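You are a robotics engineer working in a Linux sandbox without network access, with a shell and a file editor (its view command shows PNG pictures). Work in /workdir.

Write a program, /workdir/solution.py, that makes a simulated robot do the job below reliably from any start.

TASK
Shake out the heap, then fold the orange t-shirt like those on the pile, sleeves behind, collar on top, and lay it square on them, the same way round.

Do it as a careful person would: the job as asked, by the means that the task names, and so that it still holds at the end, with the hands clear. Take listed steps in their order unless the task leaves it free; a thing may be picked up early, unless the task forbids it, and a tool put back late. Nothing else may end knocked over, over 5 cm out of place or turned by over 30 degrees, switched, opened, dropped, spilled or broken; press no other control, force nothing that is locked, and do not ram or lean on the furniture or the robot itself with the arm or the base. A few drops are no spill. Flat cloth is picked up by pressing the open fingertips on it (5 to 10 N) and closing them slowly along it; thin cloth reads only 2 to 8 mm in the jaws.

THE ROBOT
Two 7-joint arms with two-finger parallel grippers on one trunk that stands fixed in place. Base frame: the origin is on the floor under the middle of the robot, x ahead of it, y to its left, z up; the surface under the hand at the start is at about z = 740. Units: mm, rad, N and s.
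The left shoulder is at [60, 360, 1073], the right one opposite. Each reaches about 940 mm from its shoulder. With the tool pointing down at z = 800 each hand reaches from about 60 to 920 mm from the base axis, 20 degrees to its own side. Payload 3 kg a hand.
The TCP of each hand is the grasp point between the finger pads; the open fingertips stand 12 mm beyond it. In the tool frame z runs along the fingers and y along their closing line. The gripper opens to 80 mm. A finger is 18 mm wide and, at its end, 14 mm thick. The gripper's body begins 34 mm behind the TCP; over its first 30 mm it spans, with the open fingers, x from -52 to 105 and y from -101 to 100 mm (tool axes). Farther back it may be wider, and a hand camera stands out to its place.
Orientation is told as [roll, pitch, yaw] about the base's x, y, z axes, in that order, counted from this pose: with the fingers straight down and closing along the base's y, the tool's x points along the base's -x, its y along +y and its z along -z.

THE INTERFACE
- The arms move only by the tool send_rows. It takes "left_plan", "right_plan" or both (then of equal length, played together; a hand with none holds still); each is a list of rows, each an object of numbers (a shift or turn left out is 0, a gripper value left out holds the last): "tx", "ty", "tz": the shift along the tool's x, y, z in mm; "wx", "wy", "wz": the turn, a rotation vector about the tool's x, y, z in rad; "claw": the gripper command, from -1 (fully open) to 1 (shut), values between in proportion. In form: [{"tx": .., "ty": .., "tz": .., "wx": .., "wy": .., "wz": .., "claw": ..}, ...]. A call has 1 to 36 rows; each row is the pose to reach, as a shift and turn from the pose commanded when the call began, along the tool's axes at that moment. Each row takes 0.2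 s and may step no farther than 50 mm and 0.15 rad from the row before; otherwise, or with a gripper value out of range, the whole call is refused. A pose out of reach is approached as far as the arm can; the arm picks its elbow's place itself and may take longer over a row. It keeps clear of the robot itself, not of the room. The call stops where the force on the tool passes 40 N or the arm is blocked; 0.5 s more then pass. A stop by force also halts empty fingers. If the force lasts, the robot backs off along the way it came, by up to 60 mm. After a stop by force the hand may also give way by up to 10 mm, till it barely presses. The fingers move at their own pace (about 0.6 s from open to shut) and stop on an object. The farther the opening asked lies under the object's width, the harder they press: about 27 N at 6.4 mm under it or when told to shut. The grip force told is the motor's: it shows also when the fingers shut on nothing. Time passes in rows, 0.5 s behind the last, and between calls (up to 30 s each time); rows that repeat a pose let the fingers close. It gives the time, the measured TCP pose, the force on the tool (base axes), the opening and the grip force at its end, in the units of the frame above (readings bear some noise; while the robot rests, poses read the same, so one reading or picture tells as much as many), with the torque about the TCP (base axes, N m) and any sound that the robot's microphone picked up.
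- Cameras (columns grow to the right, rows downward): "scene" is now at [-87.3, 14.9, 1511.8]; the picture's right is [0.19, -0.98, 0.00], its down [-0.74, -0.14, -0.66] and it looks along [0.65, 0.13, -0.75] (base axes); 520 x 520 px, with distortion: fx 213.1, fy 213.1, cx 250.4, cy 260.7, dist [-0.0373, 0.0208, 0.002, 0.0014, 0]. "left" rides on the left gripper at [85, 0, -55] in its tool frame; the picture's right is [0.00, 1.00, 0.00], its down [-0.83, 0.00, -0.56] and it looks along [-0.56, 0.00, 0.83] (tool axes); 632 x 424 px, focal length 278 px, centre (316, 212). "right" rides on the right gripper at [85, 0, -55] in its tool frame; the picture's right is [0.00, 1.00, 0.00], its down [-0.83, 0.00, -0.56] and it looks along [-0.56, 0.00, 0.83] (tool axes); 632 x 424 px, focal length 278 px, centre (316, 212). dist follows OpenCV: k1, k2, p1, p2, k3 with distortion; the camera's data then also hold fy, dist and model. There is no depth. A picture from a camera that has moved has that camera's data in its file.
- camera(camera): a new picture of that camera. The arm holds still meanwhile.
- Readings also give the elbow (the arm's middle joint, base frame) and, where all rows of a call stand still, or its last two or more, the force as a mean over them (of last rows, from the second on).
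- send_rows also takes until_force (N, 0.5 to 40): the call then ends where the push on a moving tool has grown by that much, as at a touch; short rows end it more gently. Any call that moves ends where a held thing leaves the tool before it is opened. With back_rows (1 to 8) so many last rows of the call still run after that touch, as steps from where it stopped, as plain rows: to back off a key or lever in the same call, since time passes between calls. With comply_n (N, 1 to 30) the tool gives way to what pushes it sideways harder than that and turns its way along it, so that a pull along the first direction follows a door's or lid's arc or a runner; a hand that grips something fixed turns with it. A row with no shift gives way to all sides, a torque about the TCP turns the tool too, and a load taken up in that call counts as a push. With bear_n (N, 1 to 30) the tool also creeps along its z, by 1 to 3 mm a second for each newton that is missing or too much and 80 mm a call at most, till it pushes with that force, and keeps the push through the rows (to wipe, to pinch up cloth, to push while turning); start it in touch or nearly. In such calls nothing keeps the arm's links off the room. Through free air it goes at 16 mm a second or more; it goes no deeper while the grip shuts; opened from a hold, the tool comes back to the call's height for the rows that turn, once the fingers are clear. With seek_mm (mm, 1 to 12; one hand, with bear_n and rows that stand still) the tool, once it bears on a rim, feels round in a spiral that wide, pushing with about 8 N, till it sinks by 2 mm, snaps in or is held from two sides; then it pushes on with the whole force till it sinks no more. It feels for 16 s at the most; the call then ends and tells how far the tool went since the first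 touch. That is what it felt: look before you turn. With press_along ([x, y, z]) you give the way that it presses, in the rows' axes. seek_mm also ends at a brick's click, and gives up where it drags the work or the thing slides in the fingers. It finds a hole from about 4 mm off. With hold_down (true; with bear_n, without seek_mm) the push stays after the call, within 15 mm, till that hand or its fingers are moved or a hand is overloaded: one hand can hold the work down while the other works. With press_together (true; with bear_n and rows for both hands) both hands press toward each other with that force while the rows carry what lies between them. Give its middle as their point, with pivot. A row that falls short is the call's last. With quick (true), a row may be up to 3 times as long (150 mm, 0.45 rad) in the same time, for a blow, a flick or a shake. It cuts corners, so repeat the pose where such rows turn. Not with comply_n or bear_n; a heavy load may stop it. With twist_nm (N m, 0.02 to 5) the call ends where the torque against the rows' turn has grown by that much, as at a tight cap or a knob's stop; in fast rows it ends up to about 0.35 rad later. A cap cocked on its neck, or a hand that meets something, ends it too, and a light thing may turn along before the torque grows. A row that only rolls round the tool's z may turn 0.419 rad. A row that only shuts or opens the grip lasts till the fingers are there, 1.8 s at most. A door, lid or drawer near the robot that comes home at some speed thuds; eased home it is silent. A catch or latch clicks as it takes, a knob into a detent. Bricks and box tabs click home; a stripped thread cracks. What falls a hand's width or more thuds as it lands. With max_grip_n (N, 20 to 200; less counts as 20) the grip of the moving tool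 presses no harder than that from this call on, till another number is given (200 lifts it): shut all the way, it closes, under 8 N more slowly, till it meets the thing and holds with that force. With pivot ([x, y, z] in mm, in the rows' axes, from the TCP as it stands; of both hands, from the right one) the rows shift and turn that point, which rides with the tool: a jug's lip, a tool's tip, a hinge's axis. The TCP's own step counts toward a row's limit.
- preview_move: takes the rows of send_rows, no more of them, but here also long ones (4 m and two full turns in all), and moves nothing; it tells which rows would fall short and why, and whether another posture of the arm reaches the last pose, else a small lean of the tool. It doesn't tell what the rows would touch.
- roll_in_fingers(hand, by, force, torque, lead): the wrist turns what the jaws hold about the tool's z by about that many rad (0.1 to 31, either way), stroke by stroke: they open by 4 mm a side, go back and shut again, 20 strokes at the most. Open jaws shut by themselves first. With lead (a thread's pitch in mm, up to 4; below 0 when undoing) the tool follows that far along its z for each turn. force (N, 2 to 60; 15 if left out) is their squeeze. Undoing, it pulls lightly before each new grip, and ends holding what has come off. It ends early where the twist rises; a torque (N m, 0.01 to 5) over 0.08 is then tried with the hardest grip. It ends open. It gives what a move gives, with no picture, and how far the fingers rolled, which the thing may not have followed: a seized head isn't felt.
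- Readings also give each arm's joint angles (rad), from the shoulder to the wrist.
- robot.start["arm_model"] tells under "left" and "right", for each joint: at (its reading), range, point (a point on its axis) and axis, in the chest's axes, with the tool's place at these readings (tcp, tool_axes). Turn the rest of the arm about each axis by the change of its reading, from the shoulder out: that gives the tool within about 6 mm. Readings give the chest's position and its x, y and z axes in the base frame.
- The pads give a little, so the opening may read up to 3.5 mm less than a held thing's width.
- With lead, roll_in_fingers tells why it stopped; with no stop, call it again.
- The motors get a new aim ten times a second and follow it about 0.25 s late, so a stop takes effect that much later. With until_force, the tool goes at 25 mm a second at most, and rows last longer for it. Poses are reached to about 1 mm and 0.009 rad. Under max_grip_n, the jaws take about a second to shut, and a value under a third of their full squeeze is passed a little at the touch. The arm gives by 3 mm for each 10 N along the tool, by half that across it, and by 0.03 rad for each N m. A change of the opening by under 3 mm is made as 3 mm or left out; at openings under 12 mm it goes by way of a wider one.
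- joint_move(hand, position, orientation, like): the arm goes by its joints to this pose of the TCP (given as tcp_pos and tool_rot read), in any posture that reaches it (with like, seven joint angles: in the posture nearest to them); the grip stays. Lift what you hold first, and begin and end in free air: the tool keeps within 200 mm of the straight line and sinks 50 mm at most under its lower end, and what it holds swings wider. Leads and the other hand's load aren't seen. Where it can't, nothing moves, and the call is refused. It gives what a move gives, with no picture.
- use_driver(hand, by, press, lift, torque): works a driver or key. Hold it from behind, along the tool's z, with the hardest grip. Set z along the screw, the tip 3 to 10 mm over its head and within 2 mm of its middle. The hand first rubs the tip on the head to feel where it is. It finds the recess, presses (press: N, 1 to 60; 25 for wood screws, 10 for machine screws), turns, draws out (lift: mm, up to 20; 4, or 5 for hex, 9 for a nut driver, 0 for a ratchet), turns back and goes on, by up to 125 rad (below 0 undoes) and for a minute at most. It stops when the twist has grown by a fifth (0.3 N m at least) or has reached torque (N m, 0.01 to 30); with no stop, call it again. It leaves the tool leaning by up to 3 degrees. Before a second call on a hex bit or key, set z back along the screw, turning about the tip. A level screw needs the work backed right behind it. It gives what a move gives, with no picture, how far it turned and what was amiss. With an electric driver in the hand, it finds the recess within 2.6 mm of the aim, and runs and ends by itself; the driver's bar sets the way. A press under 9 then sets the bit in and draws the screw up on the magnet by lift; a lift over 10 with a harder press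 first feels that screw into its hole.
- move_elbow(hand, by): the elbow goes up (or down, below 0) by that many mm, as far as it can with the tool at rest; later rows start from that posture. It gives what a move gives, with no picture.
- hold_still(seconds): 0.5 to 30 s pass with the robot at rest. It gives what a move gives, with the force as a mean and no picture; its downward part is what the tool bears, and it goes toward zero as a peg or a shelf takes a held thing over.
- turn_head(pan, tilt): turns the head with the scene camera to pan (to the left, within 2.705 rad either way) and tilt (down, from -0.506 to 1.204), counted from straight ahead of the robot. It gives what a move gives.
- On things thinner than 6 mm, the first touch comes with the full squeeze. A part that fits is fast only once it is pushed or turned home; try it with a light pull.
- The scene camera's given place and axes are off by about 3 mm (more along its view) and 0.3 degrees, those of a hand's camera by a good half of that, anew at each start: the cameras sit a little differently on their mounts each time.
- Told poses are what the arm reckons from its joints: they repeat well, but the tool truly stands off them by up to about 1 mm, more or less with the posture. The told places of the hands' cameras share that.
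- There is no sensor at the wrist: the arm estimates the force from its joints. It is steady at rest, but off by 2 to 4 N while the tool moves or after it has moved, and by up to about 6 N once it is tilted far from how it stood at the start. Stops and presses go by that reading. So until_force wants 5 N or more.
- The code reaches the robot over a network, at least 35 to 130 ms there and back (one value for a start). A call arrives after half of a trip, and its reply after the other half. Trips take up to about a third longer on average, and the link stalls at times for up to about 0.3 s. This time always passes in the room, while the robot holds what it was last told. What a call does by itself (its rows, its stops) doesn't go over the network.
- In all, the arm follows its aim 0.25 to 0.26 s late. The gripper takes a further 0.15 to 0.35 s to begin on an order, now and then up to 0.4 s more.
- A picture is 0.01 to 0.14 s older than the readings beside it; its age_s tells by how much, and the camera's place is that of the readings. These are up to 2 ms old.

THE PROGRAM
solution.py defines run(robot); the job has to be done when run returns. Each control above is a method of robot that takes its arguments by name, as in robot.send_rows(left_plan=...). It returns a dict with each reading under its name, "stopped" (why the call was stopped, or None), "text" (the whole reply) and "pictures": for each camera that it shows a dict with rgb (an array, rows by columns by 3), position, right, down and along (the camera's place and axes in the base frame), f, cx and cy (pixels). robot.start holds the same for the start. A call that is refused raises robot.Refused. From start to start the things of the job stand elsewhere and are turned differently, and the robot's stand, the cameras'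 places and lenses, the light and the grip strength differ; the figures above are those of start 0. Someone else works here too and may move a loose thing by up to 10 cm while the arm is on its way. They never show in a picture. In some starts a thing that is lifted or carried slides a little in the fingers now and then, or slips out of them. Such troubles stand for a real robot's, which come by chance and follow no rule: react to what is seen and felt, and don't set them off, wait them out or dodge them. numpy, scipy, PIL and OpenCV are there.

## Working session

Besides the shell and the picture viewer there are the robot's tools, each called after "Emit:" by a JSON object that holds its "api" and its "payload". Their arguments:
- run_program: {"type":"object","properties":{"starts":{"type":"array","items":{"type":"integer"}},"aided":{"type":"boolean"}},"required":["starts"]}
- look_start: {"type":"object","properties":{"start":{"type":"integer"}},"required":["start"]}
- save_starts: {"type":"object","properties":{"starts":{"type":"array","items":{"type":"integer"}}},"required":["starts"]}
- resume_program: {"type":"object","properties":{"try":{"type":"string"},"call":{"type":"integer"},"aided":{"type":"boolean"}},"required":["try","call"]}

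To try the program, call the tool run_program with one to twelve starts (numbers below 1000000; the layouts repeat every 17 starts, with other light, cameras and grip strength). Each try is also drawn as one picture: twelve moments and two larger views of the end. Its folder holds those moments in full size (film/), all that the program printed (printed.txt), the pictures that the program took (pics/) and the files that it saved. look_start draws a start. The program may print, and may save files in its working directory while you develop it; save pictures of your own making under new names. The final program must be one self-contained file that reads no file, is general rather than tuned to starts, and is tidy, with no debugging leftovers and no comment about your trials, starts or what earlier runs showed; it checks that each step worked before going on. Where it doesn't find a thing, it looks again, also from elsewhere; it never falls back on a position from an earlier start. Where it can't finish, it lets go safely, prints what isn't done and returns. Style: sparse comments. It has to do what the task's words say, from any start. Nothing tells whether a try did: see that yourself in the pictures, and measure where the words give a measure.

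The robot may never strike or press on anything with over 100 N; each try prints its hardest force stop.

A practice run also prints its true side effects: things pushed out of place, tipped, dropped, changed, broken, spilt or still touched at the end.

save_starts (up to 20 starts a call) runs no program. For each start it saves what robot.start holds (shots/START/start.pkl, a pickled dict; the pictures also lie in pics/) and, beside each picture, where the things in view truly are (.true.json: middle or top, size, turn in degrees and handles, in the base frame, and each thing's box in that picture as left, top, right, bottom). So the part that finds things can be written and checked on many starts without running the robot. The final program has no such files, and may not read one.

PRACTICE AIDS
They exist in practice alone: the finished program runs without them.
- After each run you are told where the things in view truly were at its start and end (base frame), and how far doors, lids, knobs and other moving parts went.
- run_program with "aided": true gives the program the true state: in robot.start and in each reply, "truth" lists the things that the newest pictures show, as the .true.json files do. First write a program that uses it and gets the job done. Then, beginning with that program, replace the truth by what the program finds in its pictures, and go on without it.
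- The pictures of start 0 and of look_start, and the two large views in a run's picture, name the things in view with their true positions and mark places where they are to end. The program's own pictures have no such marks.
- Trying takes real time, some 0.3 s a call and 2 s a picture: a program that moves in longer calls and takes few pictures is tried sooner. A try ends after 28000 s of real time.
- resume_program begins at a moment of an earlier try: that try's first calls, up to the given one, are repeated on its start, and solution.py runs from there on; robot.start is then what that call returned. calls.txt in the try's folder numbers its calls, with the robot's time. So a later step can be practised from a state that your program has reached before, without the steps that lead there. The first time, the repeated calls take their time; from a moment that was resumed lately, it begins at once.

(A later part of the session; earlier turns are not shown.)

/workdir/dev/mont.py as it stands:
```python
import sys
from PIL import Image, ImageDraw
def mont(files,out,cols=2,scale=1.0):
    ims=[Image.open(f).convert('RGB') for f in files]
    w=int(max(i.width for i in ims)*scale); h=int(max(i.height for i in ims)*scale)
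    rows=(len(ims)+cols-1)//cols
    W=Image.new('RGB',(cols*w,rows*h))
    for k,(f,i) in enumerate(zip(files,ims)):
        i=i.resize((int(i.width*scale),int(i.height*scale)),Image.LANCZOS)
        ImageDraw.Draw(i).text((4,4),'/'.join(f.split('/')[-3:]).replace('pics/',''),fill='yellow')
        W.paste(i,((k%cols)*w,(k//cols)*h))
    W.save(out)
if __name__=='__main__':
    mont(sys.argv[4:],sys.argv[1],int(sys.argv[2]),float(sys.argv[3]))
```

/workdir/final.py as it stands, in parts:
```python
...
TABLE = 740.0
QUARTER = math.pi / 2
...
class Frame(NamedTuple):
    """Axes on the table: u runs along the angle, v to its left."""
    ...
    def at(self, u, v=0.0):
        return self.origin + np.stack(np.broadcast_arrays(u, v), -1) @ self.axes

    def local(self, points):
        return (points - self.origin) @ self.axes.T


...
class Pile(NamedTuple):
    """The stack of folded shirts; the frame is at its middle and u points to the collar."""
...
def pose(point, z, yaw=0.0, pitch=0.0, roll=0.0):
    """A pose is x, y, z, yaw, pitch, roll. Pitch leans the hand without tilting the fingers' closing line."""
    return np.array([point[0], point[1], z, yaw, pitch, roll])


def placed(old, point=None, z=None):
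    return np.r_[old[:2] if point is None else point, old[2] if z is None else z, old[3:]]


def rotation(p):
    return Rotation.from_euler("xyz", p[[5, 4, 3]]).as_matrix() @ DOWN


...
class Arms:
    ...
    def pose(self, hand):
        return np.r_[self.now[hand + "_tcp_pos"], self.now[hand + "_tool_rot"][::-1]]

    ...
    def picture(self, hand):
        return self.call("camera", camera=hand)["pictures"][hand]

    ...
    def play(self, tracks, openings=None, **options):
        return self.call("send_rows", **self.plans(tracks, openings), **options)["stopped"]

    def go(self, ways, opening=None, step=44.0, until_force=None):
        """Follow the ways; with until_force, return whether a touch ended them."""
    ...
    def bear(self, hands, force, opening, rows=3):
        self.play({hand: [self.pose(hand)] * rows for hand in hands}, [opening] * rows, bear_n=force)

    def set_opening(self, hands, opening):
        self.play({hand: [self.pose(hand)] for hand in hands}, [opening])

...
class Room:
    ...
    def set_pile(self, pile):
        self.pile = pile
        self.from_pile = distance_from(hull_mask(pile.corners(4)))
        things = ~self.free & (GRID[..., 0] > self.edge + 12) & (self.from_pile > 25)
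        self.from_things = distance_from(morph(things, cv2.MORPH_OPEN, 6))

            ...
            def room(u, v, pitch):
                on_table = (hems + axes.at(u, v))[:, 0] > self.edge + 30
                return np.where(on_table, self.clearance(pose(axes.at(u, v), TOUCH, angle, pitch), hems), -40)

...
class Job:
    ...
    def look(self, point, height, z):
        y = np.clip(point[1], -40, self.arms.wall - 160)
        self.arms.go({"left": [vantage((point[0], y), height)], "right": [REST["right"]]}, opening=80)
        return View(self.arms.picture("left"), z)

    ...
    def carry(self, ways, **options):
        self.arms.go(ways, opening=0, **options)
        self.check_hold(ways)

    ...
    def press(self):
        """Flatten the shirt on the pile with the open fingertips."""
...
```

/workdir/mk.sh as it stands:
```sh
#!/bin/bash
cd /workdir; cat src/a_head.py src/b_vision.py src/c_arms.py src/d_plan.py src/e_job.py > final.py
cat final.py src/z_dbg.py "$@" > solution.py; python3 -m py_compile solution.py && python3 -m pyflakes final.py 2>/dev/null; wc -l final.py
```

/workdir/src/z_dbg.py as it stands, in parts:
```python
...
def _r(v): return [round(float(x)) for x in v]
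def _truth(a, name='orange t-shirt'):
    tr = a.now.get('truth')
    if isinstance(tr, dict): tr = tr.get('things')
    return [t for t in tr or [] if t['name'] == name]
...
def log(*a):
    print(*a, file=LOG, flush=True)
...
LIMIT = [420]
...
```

View /workdir/v/a.png

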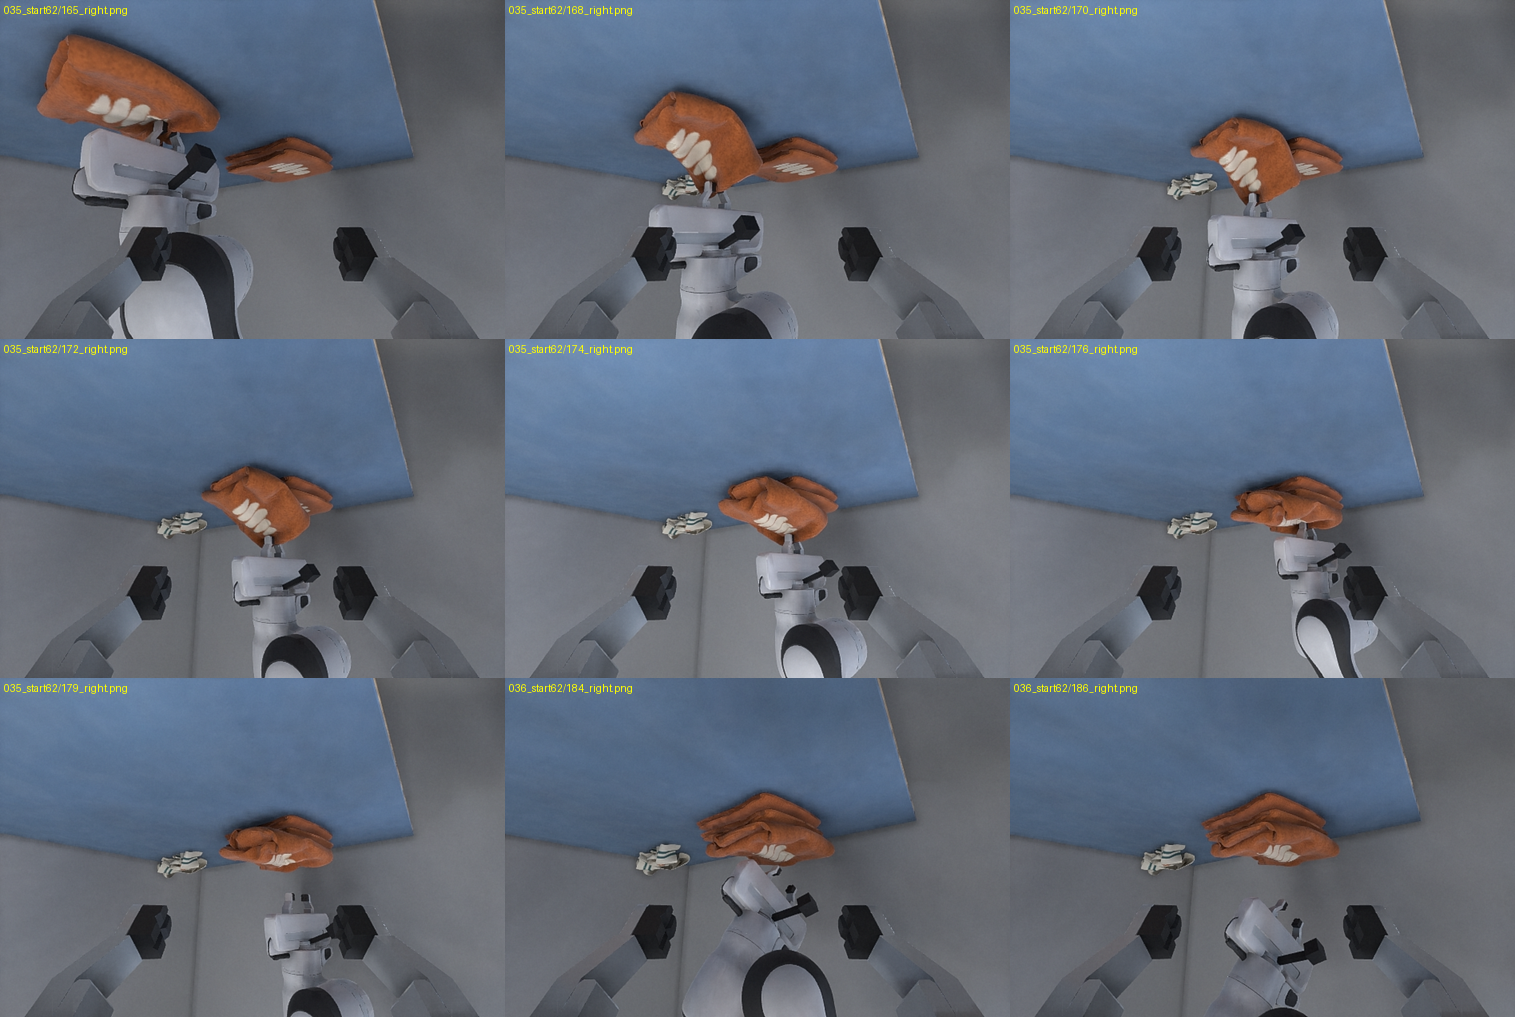

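View /workdir/v/b.png

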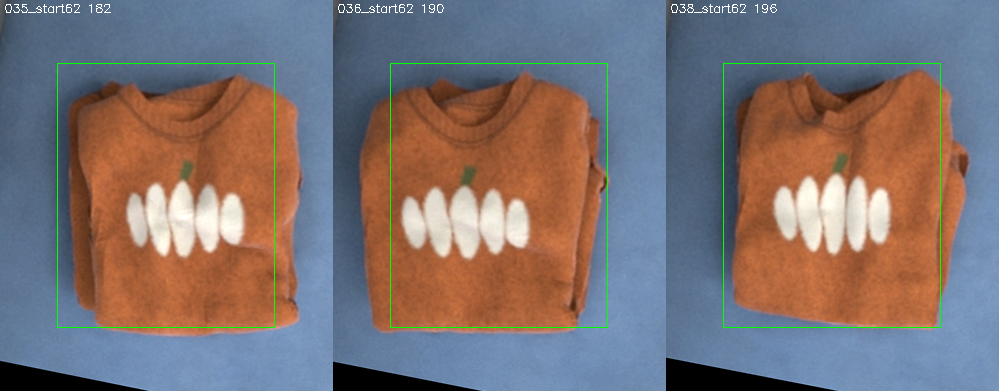

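```bash
cd /workdir; cat > dev/x5.py <<'EOF'

LIMIT[0] = 100
def setup(robot, pile):
    job = Job(robot); room = job.room
    room.free[:] = True; room.edge, room.wall = 344.0, 600.0; job.arms.wall = 600.0
    room.set_pile(pile)
    return job
def tr(job, frame, what):
    job.arms.picture("right")
    t = _truth(job.arms)
    if t: t = t[0]; log('== local', what, [_r(frame.local(np.array(c[:2]))) + [round(c[2])] for c in t['own_corners'] + [t['neck']]], t['top_z'])
def scoop(job, f, u, edge, outside, opening, roll, frac, force, top=TABLE):
    arms = job.arms
    p = pose(f.at(u, edge + outside - opening / 2), top + 22, f.angle, roll=roll)
    arms.go({"left": [placed(p, z=top + 200), placed(p, z=top + 60)]}, opening)
    arms.go({"left": [placed(p, z=top + 26)]}, until_force=force + 2)
    arms.bear(["left"], force, opening, 4)
    here = arms.pose("left"); d = np.r_[-frac * (opening / 2 - 3) * rotation(here)[:, 1], 0, 0, 0]
    shares = np.linspace(0, 1, 7)[1:]
    arms.play({"left": [here + s * d for s in shares]}, opening * (1 - shares), bear_n=force, max_grip_n=60)
    arms.bear(["left"], force, 0)
    return arms.pose("left")
PILE = Pile(Frame(np.array([614., 396.]), 0.2), 186, 227, 782, -37)
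SHIRT = Frame(np.array([669., 38.]), 0.104)
EOF
cat > dev/v.py <<'EOF'
def main(robot):
    job = setup(robot, PILE); arms = job.arms; T = PILE.frame; u = -2
    arms.go({"right": [pose((400, 0), 930, 0.9, -0.7)]})
    tr(job, SHIRT, 'before')
    c = scoop(job, SHIRT, u, 90, 8, 40, -0.25, 1.0, 11)
    tr(job, SHIRT, 'pinched')
    job.carry({"left": [pose(c[:2] + (0, 10), TABLE + 90, SHIRT.angle, roll=-0.25)]})
    tr(job, SHIRT, 'lifted')
    job.carry({"left": [pose(T.at(u, -160), 855, T.angle, roll=-0.1), pose(T.at(u, -30), 855, T.angle), pose(T.at(u, 55), 840, T.angle)]}, step=20)
    arms.go({"right": [pose((400, 130), 930, 0.9, -0.7)]})
    tr(job, T, 'there')
    arms.set_opening(["left"], 45)
    tr(job, T, 'released')
    arms.go({"left": [placed(arms.pose("left"), z=930)], "right": [pose((400, 0), 930, 0.9, -0.7)]})
    job.look(T.origin, 400, 800)
EOF
./mk.sh dev/x5.py dev/v.py
```

```text
1241 final.py
```

Emit:
{"api": "resume_program", "payload": {"try": "038_start62", "call": 139, "aided": true}}

```text
start 62: the program ran to its end; ended at 274 s after 18 calls; force stops 0; side effects: none; picture: runs/039_start62/film.png
truly, at the start (base frame, mm): orange t-shirt middle [564.0, 153.0, 772.0], its own corners (two of the hem, then the upper outer ends) [[485.0, 159.0, 741.0], [558.0, 157.0, 741.0], [600.0, 48.0, 741.0], [521.0, 237.0, 741.0]], the middle of its top edge [644.0, 119.0, 745.0], 21% lying open; folded orange t-shirt middle [614.0, 395.0, 771.0], turned -79.0 degrees; folded orange t-shirt middle [616.0, 393.0, 750.0], turned -82.0 degrees; honey jar middle [411.0, -295.0, 777.0], turned 0.0 degrees; jam jar middle [411.0, -371.0, 777.0], turned 0.0 degrees
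truly, at the end (base frame, mm): orange t-shirt middle [607.0, 390.0, 796.0], its own corners (two of the hem, then the upper outer ends) [[662.0, 480.0, 783.0], [682.0, 322.0, 791.0], [644.0, 364.0, 796.0], [639.0, 451.0, 800.0]], the middle of its top edge [709.0, 398.0, 783.0], 28% lying open; folded orange t-shirt middle [614.0, 395.0, 771.0], turned -79.0 degrees; jam jar middle [411.0, -371.0, 777.0], turned 0.0 degrees; honey jar middle [411.0, -295.0, 777.0], turned 0.0 degrees; folded orange t-shirt middle [616.0, 393.0, 750.0], turned -82.0 degrees; pillar candle middle [411.0, -447.0, 781.0], turned 0.0 degrees; tea tin middle [411.0, -523.0, 780.0], turned 0.0 degrees; gift crate middle [610.0, -485.0, 763.0], turned -90.0 degrees; cinnamon tin middle [411.0, -599.0, 782.0], turned 0.0 degrees
solution.py:98: RuntimeWarning: overflow encountered in multiply
  return CELL * (outside - inside)
```

```bash
cd /workdir; r=$(ls -d runs/* | tail -1); cut -c1-150 $r/log.txt | grep -v camera; python3 dev/mont.py v/a.png 3 0.8 $(ls $r/pics/*right.png | tail -5) $(ls $r/pics/*left.png | tail -1); python3 dev/fin.py v/b.png 3 $r:-1
```

```text
1 send_rows  t=251.6 real=299 l:[652, 42, 1187] y-0.00 p0.20 w80.0 g0 Fz-2 Ey253 q0.1 r:[399, -1, 930] y0.91 p-0.70 w80.0 g0 Fz0 Ey-272 q-0.6 
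== local before [[81, 64, 746], [49, -64, 749], [22, -23, 758], [35, 53, 756], [89, -9, 742]] 781.0
3 send_rows  t=254.3 real=304 l:[660, 116, 801] y0.10 p0.00 w39.9 g0 Fz-1 Ey288 q0.1 r:[398, 0, 930] y0.91 p-0.70 w80.0 g0 Fz0 Ey-272 q-0.6 
4 send_rows {'until_force': 13} t=256.4 real=320 l:[659, 116, 766] y0.10 p0.00 w39.9 g0 Fz1 Ey284 q0.1 r:[399, 0, 930] y0.91 p-0.70 w80.0 g0 Fz0 Ey-27
5 send_rows {'bear_n': 11} t=257.9 real=340 l:[659, 115, 760] y0.11 p-0.00 w40.1 g0 Fz9 Ey283 q0.1 r:[398, 0, 930] y0.91 p-0.70 w80.0 g0 Fz0 Ey-272 q-
6 send_rows {'bear_n': 11, 'max_grip_n': 60} t=260.2 real=372 l:[662, 97, 760] y0.11 p-0.01 w6.7 g24 Fz5 Ey276 q0.1 r:[398, 0, 930] y0.91 p-0.70 w80.0
7 send_rows {'bear_n': 11} t=261.4 real=386 l:[662, 96, 759] y0.11 p-0.01 w6.7 g23 Fz9 Ey276 q0.1 r:[398, 0, 930] y0.91 p-0.70 w80.0 g0 Fz0 Ey-272 q-0
== local pinched [[81, 62, 747], [48, -68, 749], [21, -26, 758], [37, 45, 750], [98, -14, 743]] 785.0
9 send_rows  t=262.5 real=402 l:[661, 106, 823] y0.10 p0.01 w6.5 g23 Fz-3 Ey285 q0.1 r:[399, 0, 930] y0.91 p-0.70 w80.0 g0 Fz0 Ey-272 q-0.6 
== local lifted [[54, 93, 774], [48, -48, 749], [22, -5, 758], [36, 56, 796], [90, 15, 745]] 839.0
11 send_rows  t=267.0 real=461 l:[602, 449, 840] y0.20 p-0.01 w6.5 g23 Fz0 Ey374 q-0.1 r:[399, 0, 930] y0.91 p-0.70 w80.0 g0 Fz-0 Ey-272 q-0.6 
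12 send_rows  t=268.2 real=488 l:[602, 449, 840] y0.20 p-0.01 w6.5 g23 Fz0 Ey374 q-0.1 r:[399, 130, 930] y0.90 p-0.70 w80.0 g0 Fz-2 Ey-203 q-0.4 
== local there [[57, 74, 792], [52, -86, 791], [23, -38, 796], [36, 43, 814], [93, -18, 783]] 855.0
14 send_rows  t=269.8 real=514 l:[602, 449, 840] y0.20 p-0.01 w44.5 g0 Fz0 Ey373 q-0.1 r:[400, 130, 930] y0.90 p-0.70 w80.0 g0 Fz-2 Ey-203 q-0.4 
== local released [[64, 73, 783], [52, -86, 791], [23, -37, 796], [35, 49, 800], [94, -17, 783]] 830.0
16 send_rows  t=271.1 real=525 l:[602, 450, 930] y0.20 p-0.01 w44.5 g0 Fz-3 Ey373 q-0.2 r:[400, 1, 930] y0.90 p-0.70 w80.0 g0 Fz1 Ey-273 q-0.5 
17 send_rows  t=273.6 real=528 l:[658, 395, 1060] y0.00 p0.35 w79.6 g0 Fz-1 Ey361 q-0.1 r:[440, -341, 1080] y0.00 p-0.00 w80.0 g0 Fz-2 Ey-379 q-0.1 
```

View /workdir/v/a.png

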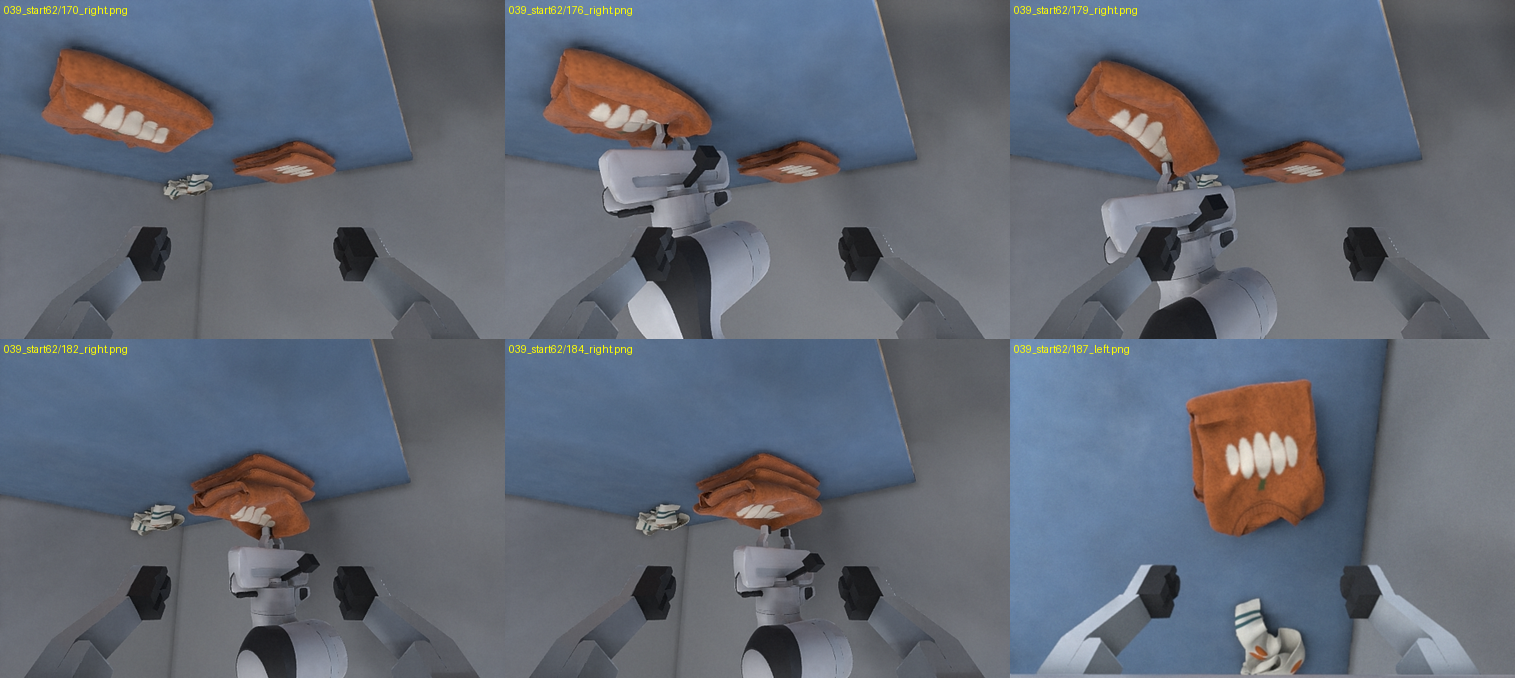

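View /workdir/v/b.png

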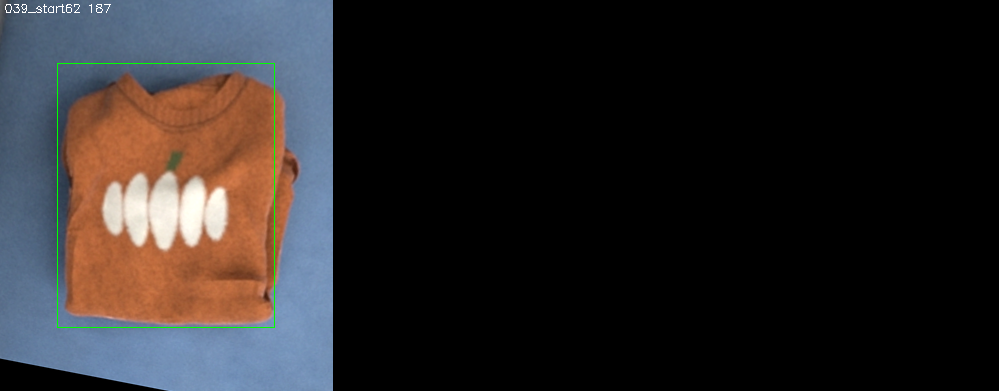

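```bash
cd /workdir; cat > dev/v.py <<'EOF'
def main(robot):
    job = setup(robot, PILE); arms = job.arms; T = PILE.frame; u = 5
    c = scoop(job, SHIRT, u, 90, 10, 40, -0.33, 1.0, 13)
    job.carry({"left": [pose(c[:2] + (0, 10), TABLE + 90, SHIRT.angle, roll=-0.25)]})
    tr(job, SHIRT, 'lifted')
    job.carry({"left": [pose(T.at(u, -160), 865, T.angle, roll=-0.1), pose(T.at(u, -30), 865, T.angle), pose(T.at(u, 52), 850, T.angle, roll=0.5)]}, step=20)
    arms.set_opening(["left"], 45)
    arms.go({"left": [placed(arms.pose("left"), z=930), pose(T.at(u, -30), 950, T.angle)]})
    job.look(T.origin, 400, 800); tr(job, T, 'released')
    yaw = T.angle + QUARTER
    for uu in (35, -15):
        arms.go({"left": [pose(T.at(uu, -150), 900, yaw), pose(T.at(uu, -150), 785, yaw)]}, 22)
        arms.go({"left": [pose(T.at(uu, -106), 785, yaw), pose(T.at(uu, -106), 798, yaw), pose(T.at(uu, -92), 798, yaw), pose(T.at(uu, -140), 800, yaw)]}, step=12)
    arms.go({"left": [pose(T.at(uu, -150), 900, yaw)]})
    job.look(T.origin, 400, 800); tr(job, T, 'tucked')
    job.room.pile = PILE
    job.press()
    job.look(T.origin, 400, 800); tr(job, T, 'pressed')
EOF
./mk.sh dev/x5.py dev/v.py
```

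```text
1241 final.py
```

Emit:
{"api": "resume_program", "payload": {"try": "038_start62", "call": 139, "aided": true}}

```text
start 62: the program ran to its end; ended at 316 s after 37 calls; force stops 0; side effects: none; picture: runs/040_start62/film.png
truly, at the start (base frame, mm): orange t-shirt middle [564.0, 153.0, 772.0], its own corners (two of the hem, then the upper outer ends) [[485.0, 159.0, 741.0], [558.0, 157.0, 741.0], [600.0, 48.0, 741.0], [521.0, 237.0, 741.0]], the middle of its top edge [644.0, 119.0, 745.0], 21% lying open; folded orange t-shirt middle [614.0, 395.0, 771.0], turned -79.0 degrees; folded orange t-shirt middle [616.0, 393.0, 750.0], turned -82.0 degrees; honey jar middle [411.0, -295.0, 777.0], turned 0.0 degrees; jam jar middle [411.0, -371.0, 777.0], turned 0.0 degrees
truly, at the end (base frame, mm): orange t-shirt middle [609.0, 401.0, 793.0], its own corners (two of the hem, then the upper outer ends) [[679.0, 489.0, 783.0], [689.0, 342.0, 789.0], [650.0, 376.0, 793.0], [629.0, 465.0, 796.0]], the middle of its top edge [725.0, 428.0, 782.0], 29% lying open; folded orange t-shirt middle [614.0, 397.0, 771.0], turned -79.0 degrees; jam jar middle [411.0, -371.0, 777.0], turned 0.0 degrees; honey jar middle [411.0, -295.0, 777.0], turned 0.0 degrees; folded orange t-shirt middle [616.0, 393.0, 750.0], turned -82.0 degrees; pillar candle middle [411.0, -447.0, 781.0], turned 0.0 degrees; tea tin middle [411.0, -523.0, 780.0], turned 0.0 degrees; gift crate middle [610.0, -485.0, 763.0], turned -90.0 degrees; cinnamon tin middle [411.0, -599.0, 782.0], turned 0.0 degrees
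solution.py:98: RuntimeWarning: overflow encountered in multiply
  return CELL * (outside - inside)
```

```bash
cd /workdir; r=$(ls -d runs/* | tail -1); cut -c1-110 $r/log.txt | grep -v camera;  python3 dev/fin.py v/b.png 3 $r:-3,-2,-1
```

```text
1 send_rows  t=251.6 real=5 l:[666, 120, 800] y0.11 p0.00 w39.9 g0 Fz-2 Ey297 q0.2 r:[441, -340, 1079] y-0.00 
2 send_rows {'until_force': 15} t=253.6 real=20 l:[666, 118, 766] y0.10 p0.00 w39.9 g1 Fz-0 Ey295 q0.2 r:[441,
3 send_rows {'bear_n': 13} t=255.0 real=29 l:[666, 116, 762] y0.11 p0.00 w39.9 g0 Fz12 Ey291 q0.2 r:[441, -340
4 send_rows {'bear_n': 13, 'max_grip_n': 60} t=256.8 real=47 l:[669, 97, 759] y0.11 p-0.00 w8.8 g8 Fz8 Ey284 q
5 send_rows {'bear_n': 13} t=258.0 real=59 l:[669, 97, 758] y0.11 p-0.01 w8.8 g8 Fz12 Ey284 q0.2 r:[441, -339,
6 send_rows  t=259.1 real=71 l:[668, 105, 825] y0.10 p0.00 w8.0 g5 Fz-0 Ey280 q0.1 r:[441, -339, 1080] y0.00 p
== local lifted [[63, 86, 784], [51, -48, 749], [24, -5, 759], [33, 53, 798], [95, 18, 748]] 837.0
8 send_rows  t=263.8 real=120 l:[608, 449, 851] y0.21 p0.00 w7.8 g5 Fz-1 Ey312 q-0.5 r:[441, -339, 1080] y-0.0
9 send_rows  t=265.1 real=132 l:[608, 448, 851] y0.21 p0.00 w44.7 g0 Fz-1 Ey312 q-0.5 r:[441, -339, 1080] y-0.
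10 send_rows  t=266.9 real=137 l:[625, 367, 951] y0.20 p-0.00 w44.7 g0 Fz-0 Ey342 q-0.3 r:[441, -339, 1079] y-
11 send_rows  t=268.4 real=139 l:[657, 395, 1059] y0.00 p0.35 w79.8 g0 Fz-0 Ey345 q-0.3 r:[440, -340, 1080] y0
== local released [[81, 76, 785], [63, -69, 793], [29, -25, 797], [29, 64, 796], [114, 10, 784]] 828.0
14 send_rows  t=272.9 real=146 l:[678, 256, 785] y1.77 p0.00 w22.1 g0 Fz-2 Ey249 q-0.4 r:[440, -340, 1080] y0.
15 send_rows  t=276.1 real=160 l:[676, 265, 800] y1.77 p0.00 w22.1 g0 Fz-1 Ey255 q-0.4 r:[440, -340, 1080] y0.
16 send_rows  t=278.1 real=161 l:[629, 246, 785] y1.78 p0.00 w22.1 g0 Fz-0 Ey243 q-0.4 r:[440, -340, 1080] y0.
17 send_rows  t=281.3 real=174 l:[628, 255, 801] y1.77 p0.00 w22.1 g0 Fz-1 Ey250 q-0.4 r:[440, -340, 1080] y0.
18 send_rows  t=282.6 real=175 l:[629, 246, 900] y1.77 p-0.00 w22.1 g0 Fz-1 Ey271 q-0.5 r:[440, -340, 1080] y0
19 send_rows  t=286.2 real=179 l:[657, 396, 1060] y-0.00 p0.35 w79.8 g0 Fz0 Ey340 q-0.4 r:[440, -340, 1080] y0
== local tucked [[81, 76, 785], [63, -68, 792], [29, -25, 797], [29, 64, 796], [114, 10, 784]] 828.0
>> press
22 send_rows  t=290.3 real=189 l:[579, 328, 816] y1.76 p0.00 w79.8 g0 Fz-2 Ey282 q-0.5 r:[440, -340, 1080] y-0
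23 send_rows {'bear_n': 15} t=292.3 real=210 l:[580, 329, 801] y1.76 p0.00 w79.8 g0 Fz15 Ey279 q-0.4 r:[440, -
24 send_rows  t=293.9 real=225 l:[566, 387, 810] y1.75 p0.00 w79.8 g0 Fz-2 Ey302 q-0.5 r:[440, -340, 1080] y0.
25 send_rows {'bear_n': 15} t=295.9 real=254 l:[568, 387, 800] y1.74 p0.00 w79.4 g0 Fz15 Ey302 q-0.4 r:[440, -
26 send_rows  t=297.6 real=268 l:[554, 443, 810] y1.75 p-0.01 w79.8 g0 Fz1 Ey321 q-0.5 r:[440, -340, 1080] y0.
27 send_rows {'bear_n': 15} t=299.6 real=291 l:[555, 444, 803] y1.75 p-0.01 w79.4 g0 Fz14 Ey321 q-0.5 r:[440, 
28 send_rows  t=301.3 real=308 l:[636, 460, 807] y1.75 p0.00 w79.8 g0 Fz-1 Ey323 q-0.5 r:[440, -340, 1080] y-0
29 send_rows {'bear_n': 15} t=303.3 real=336 l:[637, 460, 801] y1.75 p0.00 w80.0 g0 Fz14 Ey323 q-0.5 r:[440, -
30 send_rows  t=304.9 real=353 l:[648, 402, 809] y1.75 p0.00 w79.8 g0 Fz-1 Ey302 q-0.5 r:[440, -341, 1080] y-0
31 send_rows {'bear_n': 15} t=306.9 real=379 l:[648, 402, 800] y1.75 p0.01 w80.0 g0 Fz15 Ey303 q-0.4 r:[440, -
32 send_rows  t=308.7 real=394 l:[659, 346, 809] y1.75 p-0.01 w79.8 g0 Fz-1 Ey281 q-0.4 r:[440, -340, 1080] y-
33 send_rows {'bear_n': 15} t=310.7 real=417 l:[659, 346, 801] y1.75 p-0.01 w79.8 g0 Fz14 Ey281 q-0.4 r:[440, 
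34 send_rows  t=312.2 real=430 l:[656, 346, 955] y1.75 p-0.01 w79.8 g0 Fz-3 Ey307 q-0.6 r:[440, -340, 1080] y-
35 send_rows  t=315.7 real=434 l:[658, 396, 1059] y0.00 p0.35 w79.8 g0 Fz-1 Ey341 q-0.4 r:[440, -340, 1080] y-
== local pressed [[82, 78, 783], [63, -68, 789], [31, -27, 793], [28, 65, 796], [115, 9, 782]] 818.0
```

View /workdir/v/b.png

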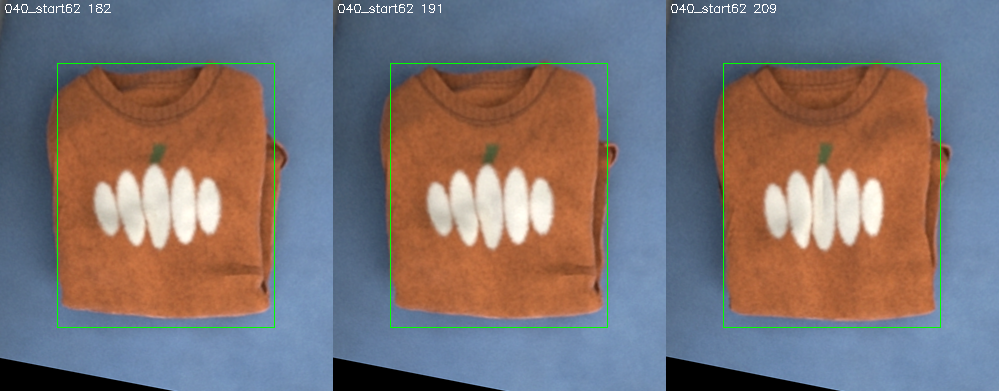

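```bash
cd /workdir; cat dev/folds.sh; for r in runs/03[23]_*; do echo -n "$(basename $r) "; awk '/>> fold_in_half/{f=1} f&&/== aligned/{print; exit}' $r/log.txt | sed 's/.*ends/ends/' | cut -c1-230; echo; done | grep -v '^$'
```

```text
#!/bin/bash
for r in "$@"; do echo "# $r"; awk '/>> fold_sides/{f=1} />> (stack|shake_out)/{f=0} f&&/== choose|== aligned|fall short|PRINT|>> fold/' $r/log.txt | sed 's/np.float64//g; s/, /,/g' | awk '/choose|PRINT|>>/{if(l)print l; if(n)print "  " n " previews failed"; n=0; print; l=""; next} /fall short/{n++; next} {l=$0} END{print l}' | cut -c1-250 | head -${N:-12}; done
032_start51 ends', [-424, 0], {1: [83, 87, 90, 92, 92, 92, 93, 91, 89, 89, 88, 86, 86, 84, 85, 85, 83, 82, 82, 78], -1: [89, 89, 89, 88, 90, 90, 90, 89, 89, 89, 88, 88, 86, 86, 85, 85, 85, 85, 84, 84]})
032_start52 ends', [-417, 0], {1: [91, 91, 91, 91, 92, 92, 92, 91, 91, 91, 90, 90, 88, 88, 87, 87, 87, 86, 84, 68], -1: [93, 91, 91, 92, 92, 92, 90, 91, 89, 89, 90, 88, 88, 89, 89, 89, 89, 88, 88, 86]})
032_start53 
032_start54 
032_start55 
032_start56 ends', [-381, 0], {1: [85, 87, 89, 89, 90, 90, 88, 88, 86, 86, 87, 85, 85, 83, 83, 82, 82, 80, -52, 0], -1: [89, 87, 87, 87, 87, 88, 88, 88, 88, 86, 85, 85, 85, 83, 83, 82, 82, 80, 76, 0]})
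032_start57 
032_start58 ends', [-421, 0], {1: [85, 84, 85, 85, 85, 86, 86, 87, 86, 86, 85, 84, 84, 83, 84, 84, 83, 82, 81, 78], -1: [84, 85, 85, 85, 86, 85, 85, 85, 84, 85, 84, 85, 85, 85, 84, 85, 85, 84, 84, 82]})
032_start59 
032_start60 ends', [-397, 0], {1: [88, 93, 95, 95, 95, 95, 95, 93, 94, 94, 94, 92, 92, 92, 92, 92, 94, 92, 89, 0], -1: [93, 94, 93, 94, 94, 94, 94, 94, 94, 94, 93, 93, 93, 93, 93, 93, 93, 93, 92, 0]})
032_start61 ends', [-416, 0], {1: [87, 87, 89, 90, 90, 90, 89, 89, 88, 88, 86, 87, 87, 87, 88, 88, 88, 87, 87, 73], -1: [89, 89, 89, 88, 88, 90, 89, 89, 89, 88, 88, 88, 87, 87, 86, 86, 86, 85, 85, 81]})
032_start62 ends', [-416, 0], {1: [84, 88, 87, 87, 87, 89, 88, 88, 88, 87, 87, 85, 85, 84, 84, 86, 86, 85, 85, 71], -1: [86, 87, 87, 87, 87, 88, 88, 88, 86, 87, 85, 85, 85, 86, 86, 86, 86, 87, 85, 79]})
033_start63 ends', [-416, 0], {1: [85, 88, 88, 90, 90, 91, 91, 91, 90, 90, 88, 88, 87, 87, 87, 87, 86, 88, 86, 72], -1: [87, 86, 88, 90, 90, 89, 91, 91, 91, 88, 88, 88, 88, 87, 87, 87, 85, 84, 82, 76]})
033_start64 
033_start65 ends', [-422, 0], {1: [91, 93, 93, 93, 94, 94, 94, 92, 93, 93, 91, 91, 90, 90, 90, 91, 91, 91, 91, 83], -1: [91, 93, 95, 95, 94, 94, 92, 92, 91, 89, 89, 89, 88, 90, 96, 98, 99, 89, 87, 85]})
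033_start66 
033_start67 ends', [-424, 0], {1: [86, 86, 86, 86, 87, 88, 88, 88, 88, 87, 88, 86, 86, 87, 86, 86, 87, 86, 87, 81], -1: [80, 85, 86, 88, 89, 90, 90, 90, 90, 89, 88, 87, 85, 85, 84, 84, 85, 83, 79, 77]})
033_start70 
033_start71 ends', [-424, 0], {1: [89, 91, 91, 91, 90, 89, 88, 86, 86, 86, 85, 85, 86, 86, 88, 89, 89, 90, 91, 83], -1: [86, 87, 90, 90, 90, 90, 91, 91, 90, 89, 88, 86, 85, 84, 84, 83, 84, 83, 81, 78]})
033_start72 
033_start74 ends', [-411, 0], {1: [87, 90, 90, 91, 91, 90, 90, 89, 89, 90, 88, 87, 87, 88, 88, 89, 91, 92, 90, -36], -1: [89, 90, 90, 89, 91, 90, 90, 89, 89, 88, 88, 87, 89, 88, 88, 88, 87, 87, 88, 86]})
033_start76 
033_start78 ends', [-427, 0], {1: [89, 91, 93, 93, 92, 92, 92, 92, 92, 92, 89, 89, 89, 89, 89, 91, 90, 92, 92, 88], -1: [93, 91, 91, 91, 92, 92, 92, 92, 92, 90, 91, 91, 91, 89, 89, 89, 92, 90, 88, 86]})
033_start79 ends', [-410, 0], {1: [93, 94, 96, 95, 95, 96, 96, 97, 97, 94, 94, 93, 93, 92, 92, 91, 91, 90, 90, 73], -1: [93, 94, 94, 95, 95, 96, 96, 95, 95, 96, 94, 93, 93, 92, 92, 93, 92, 90, 82, 49]})
```

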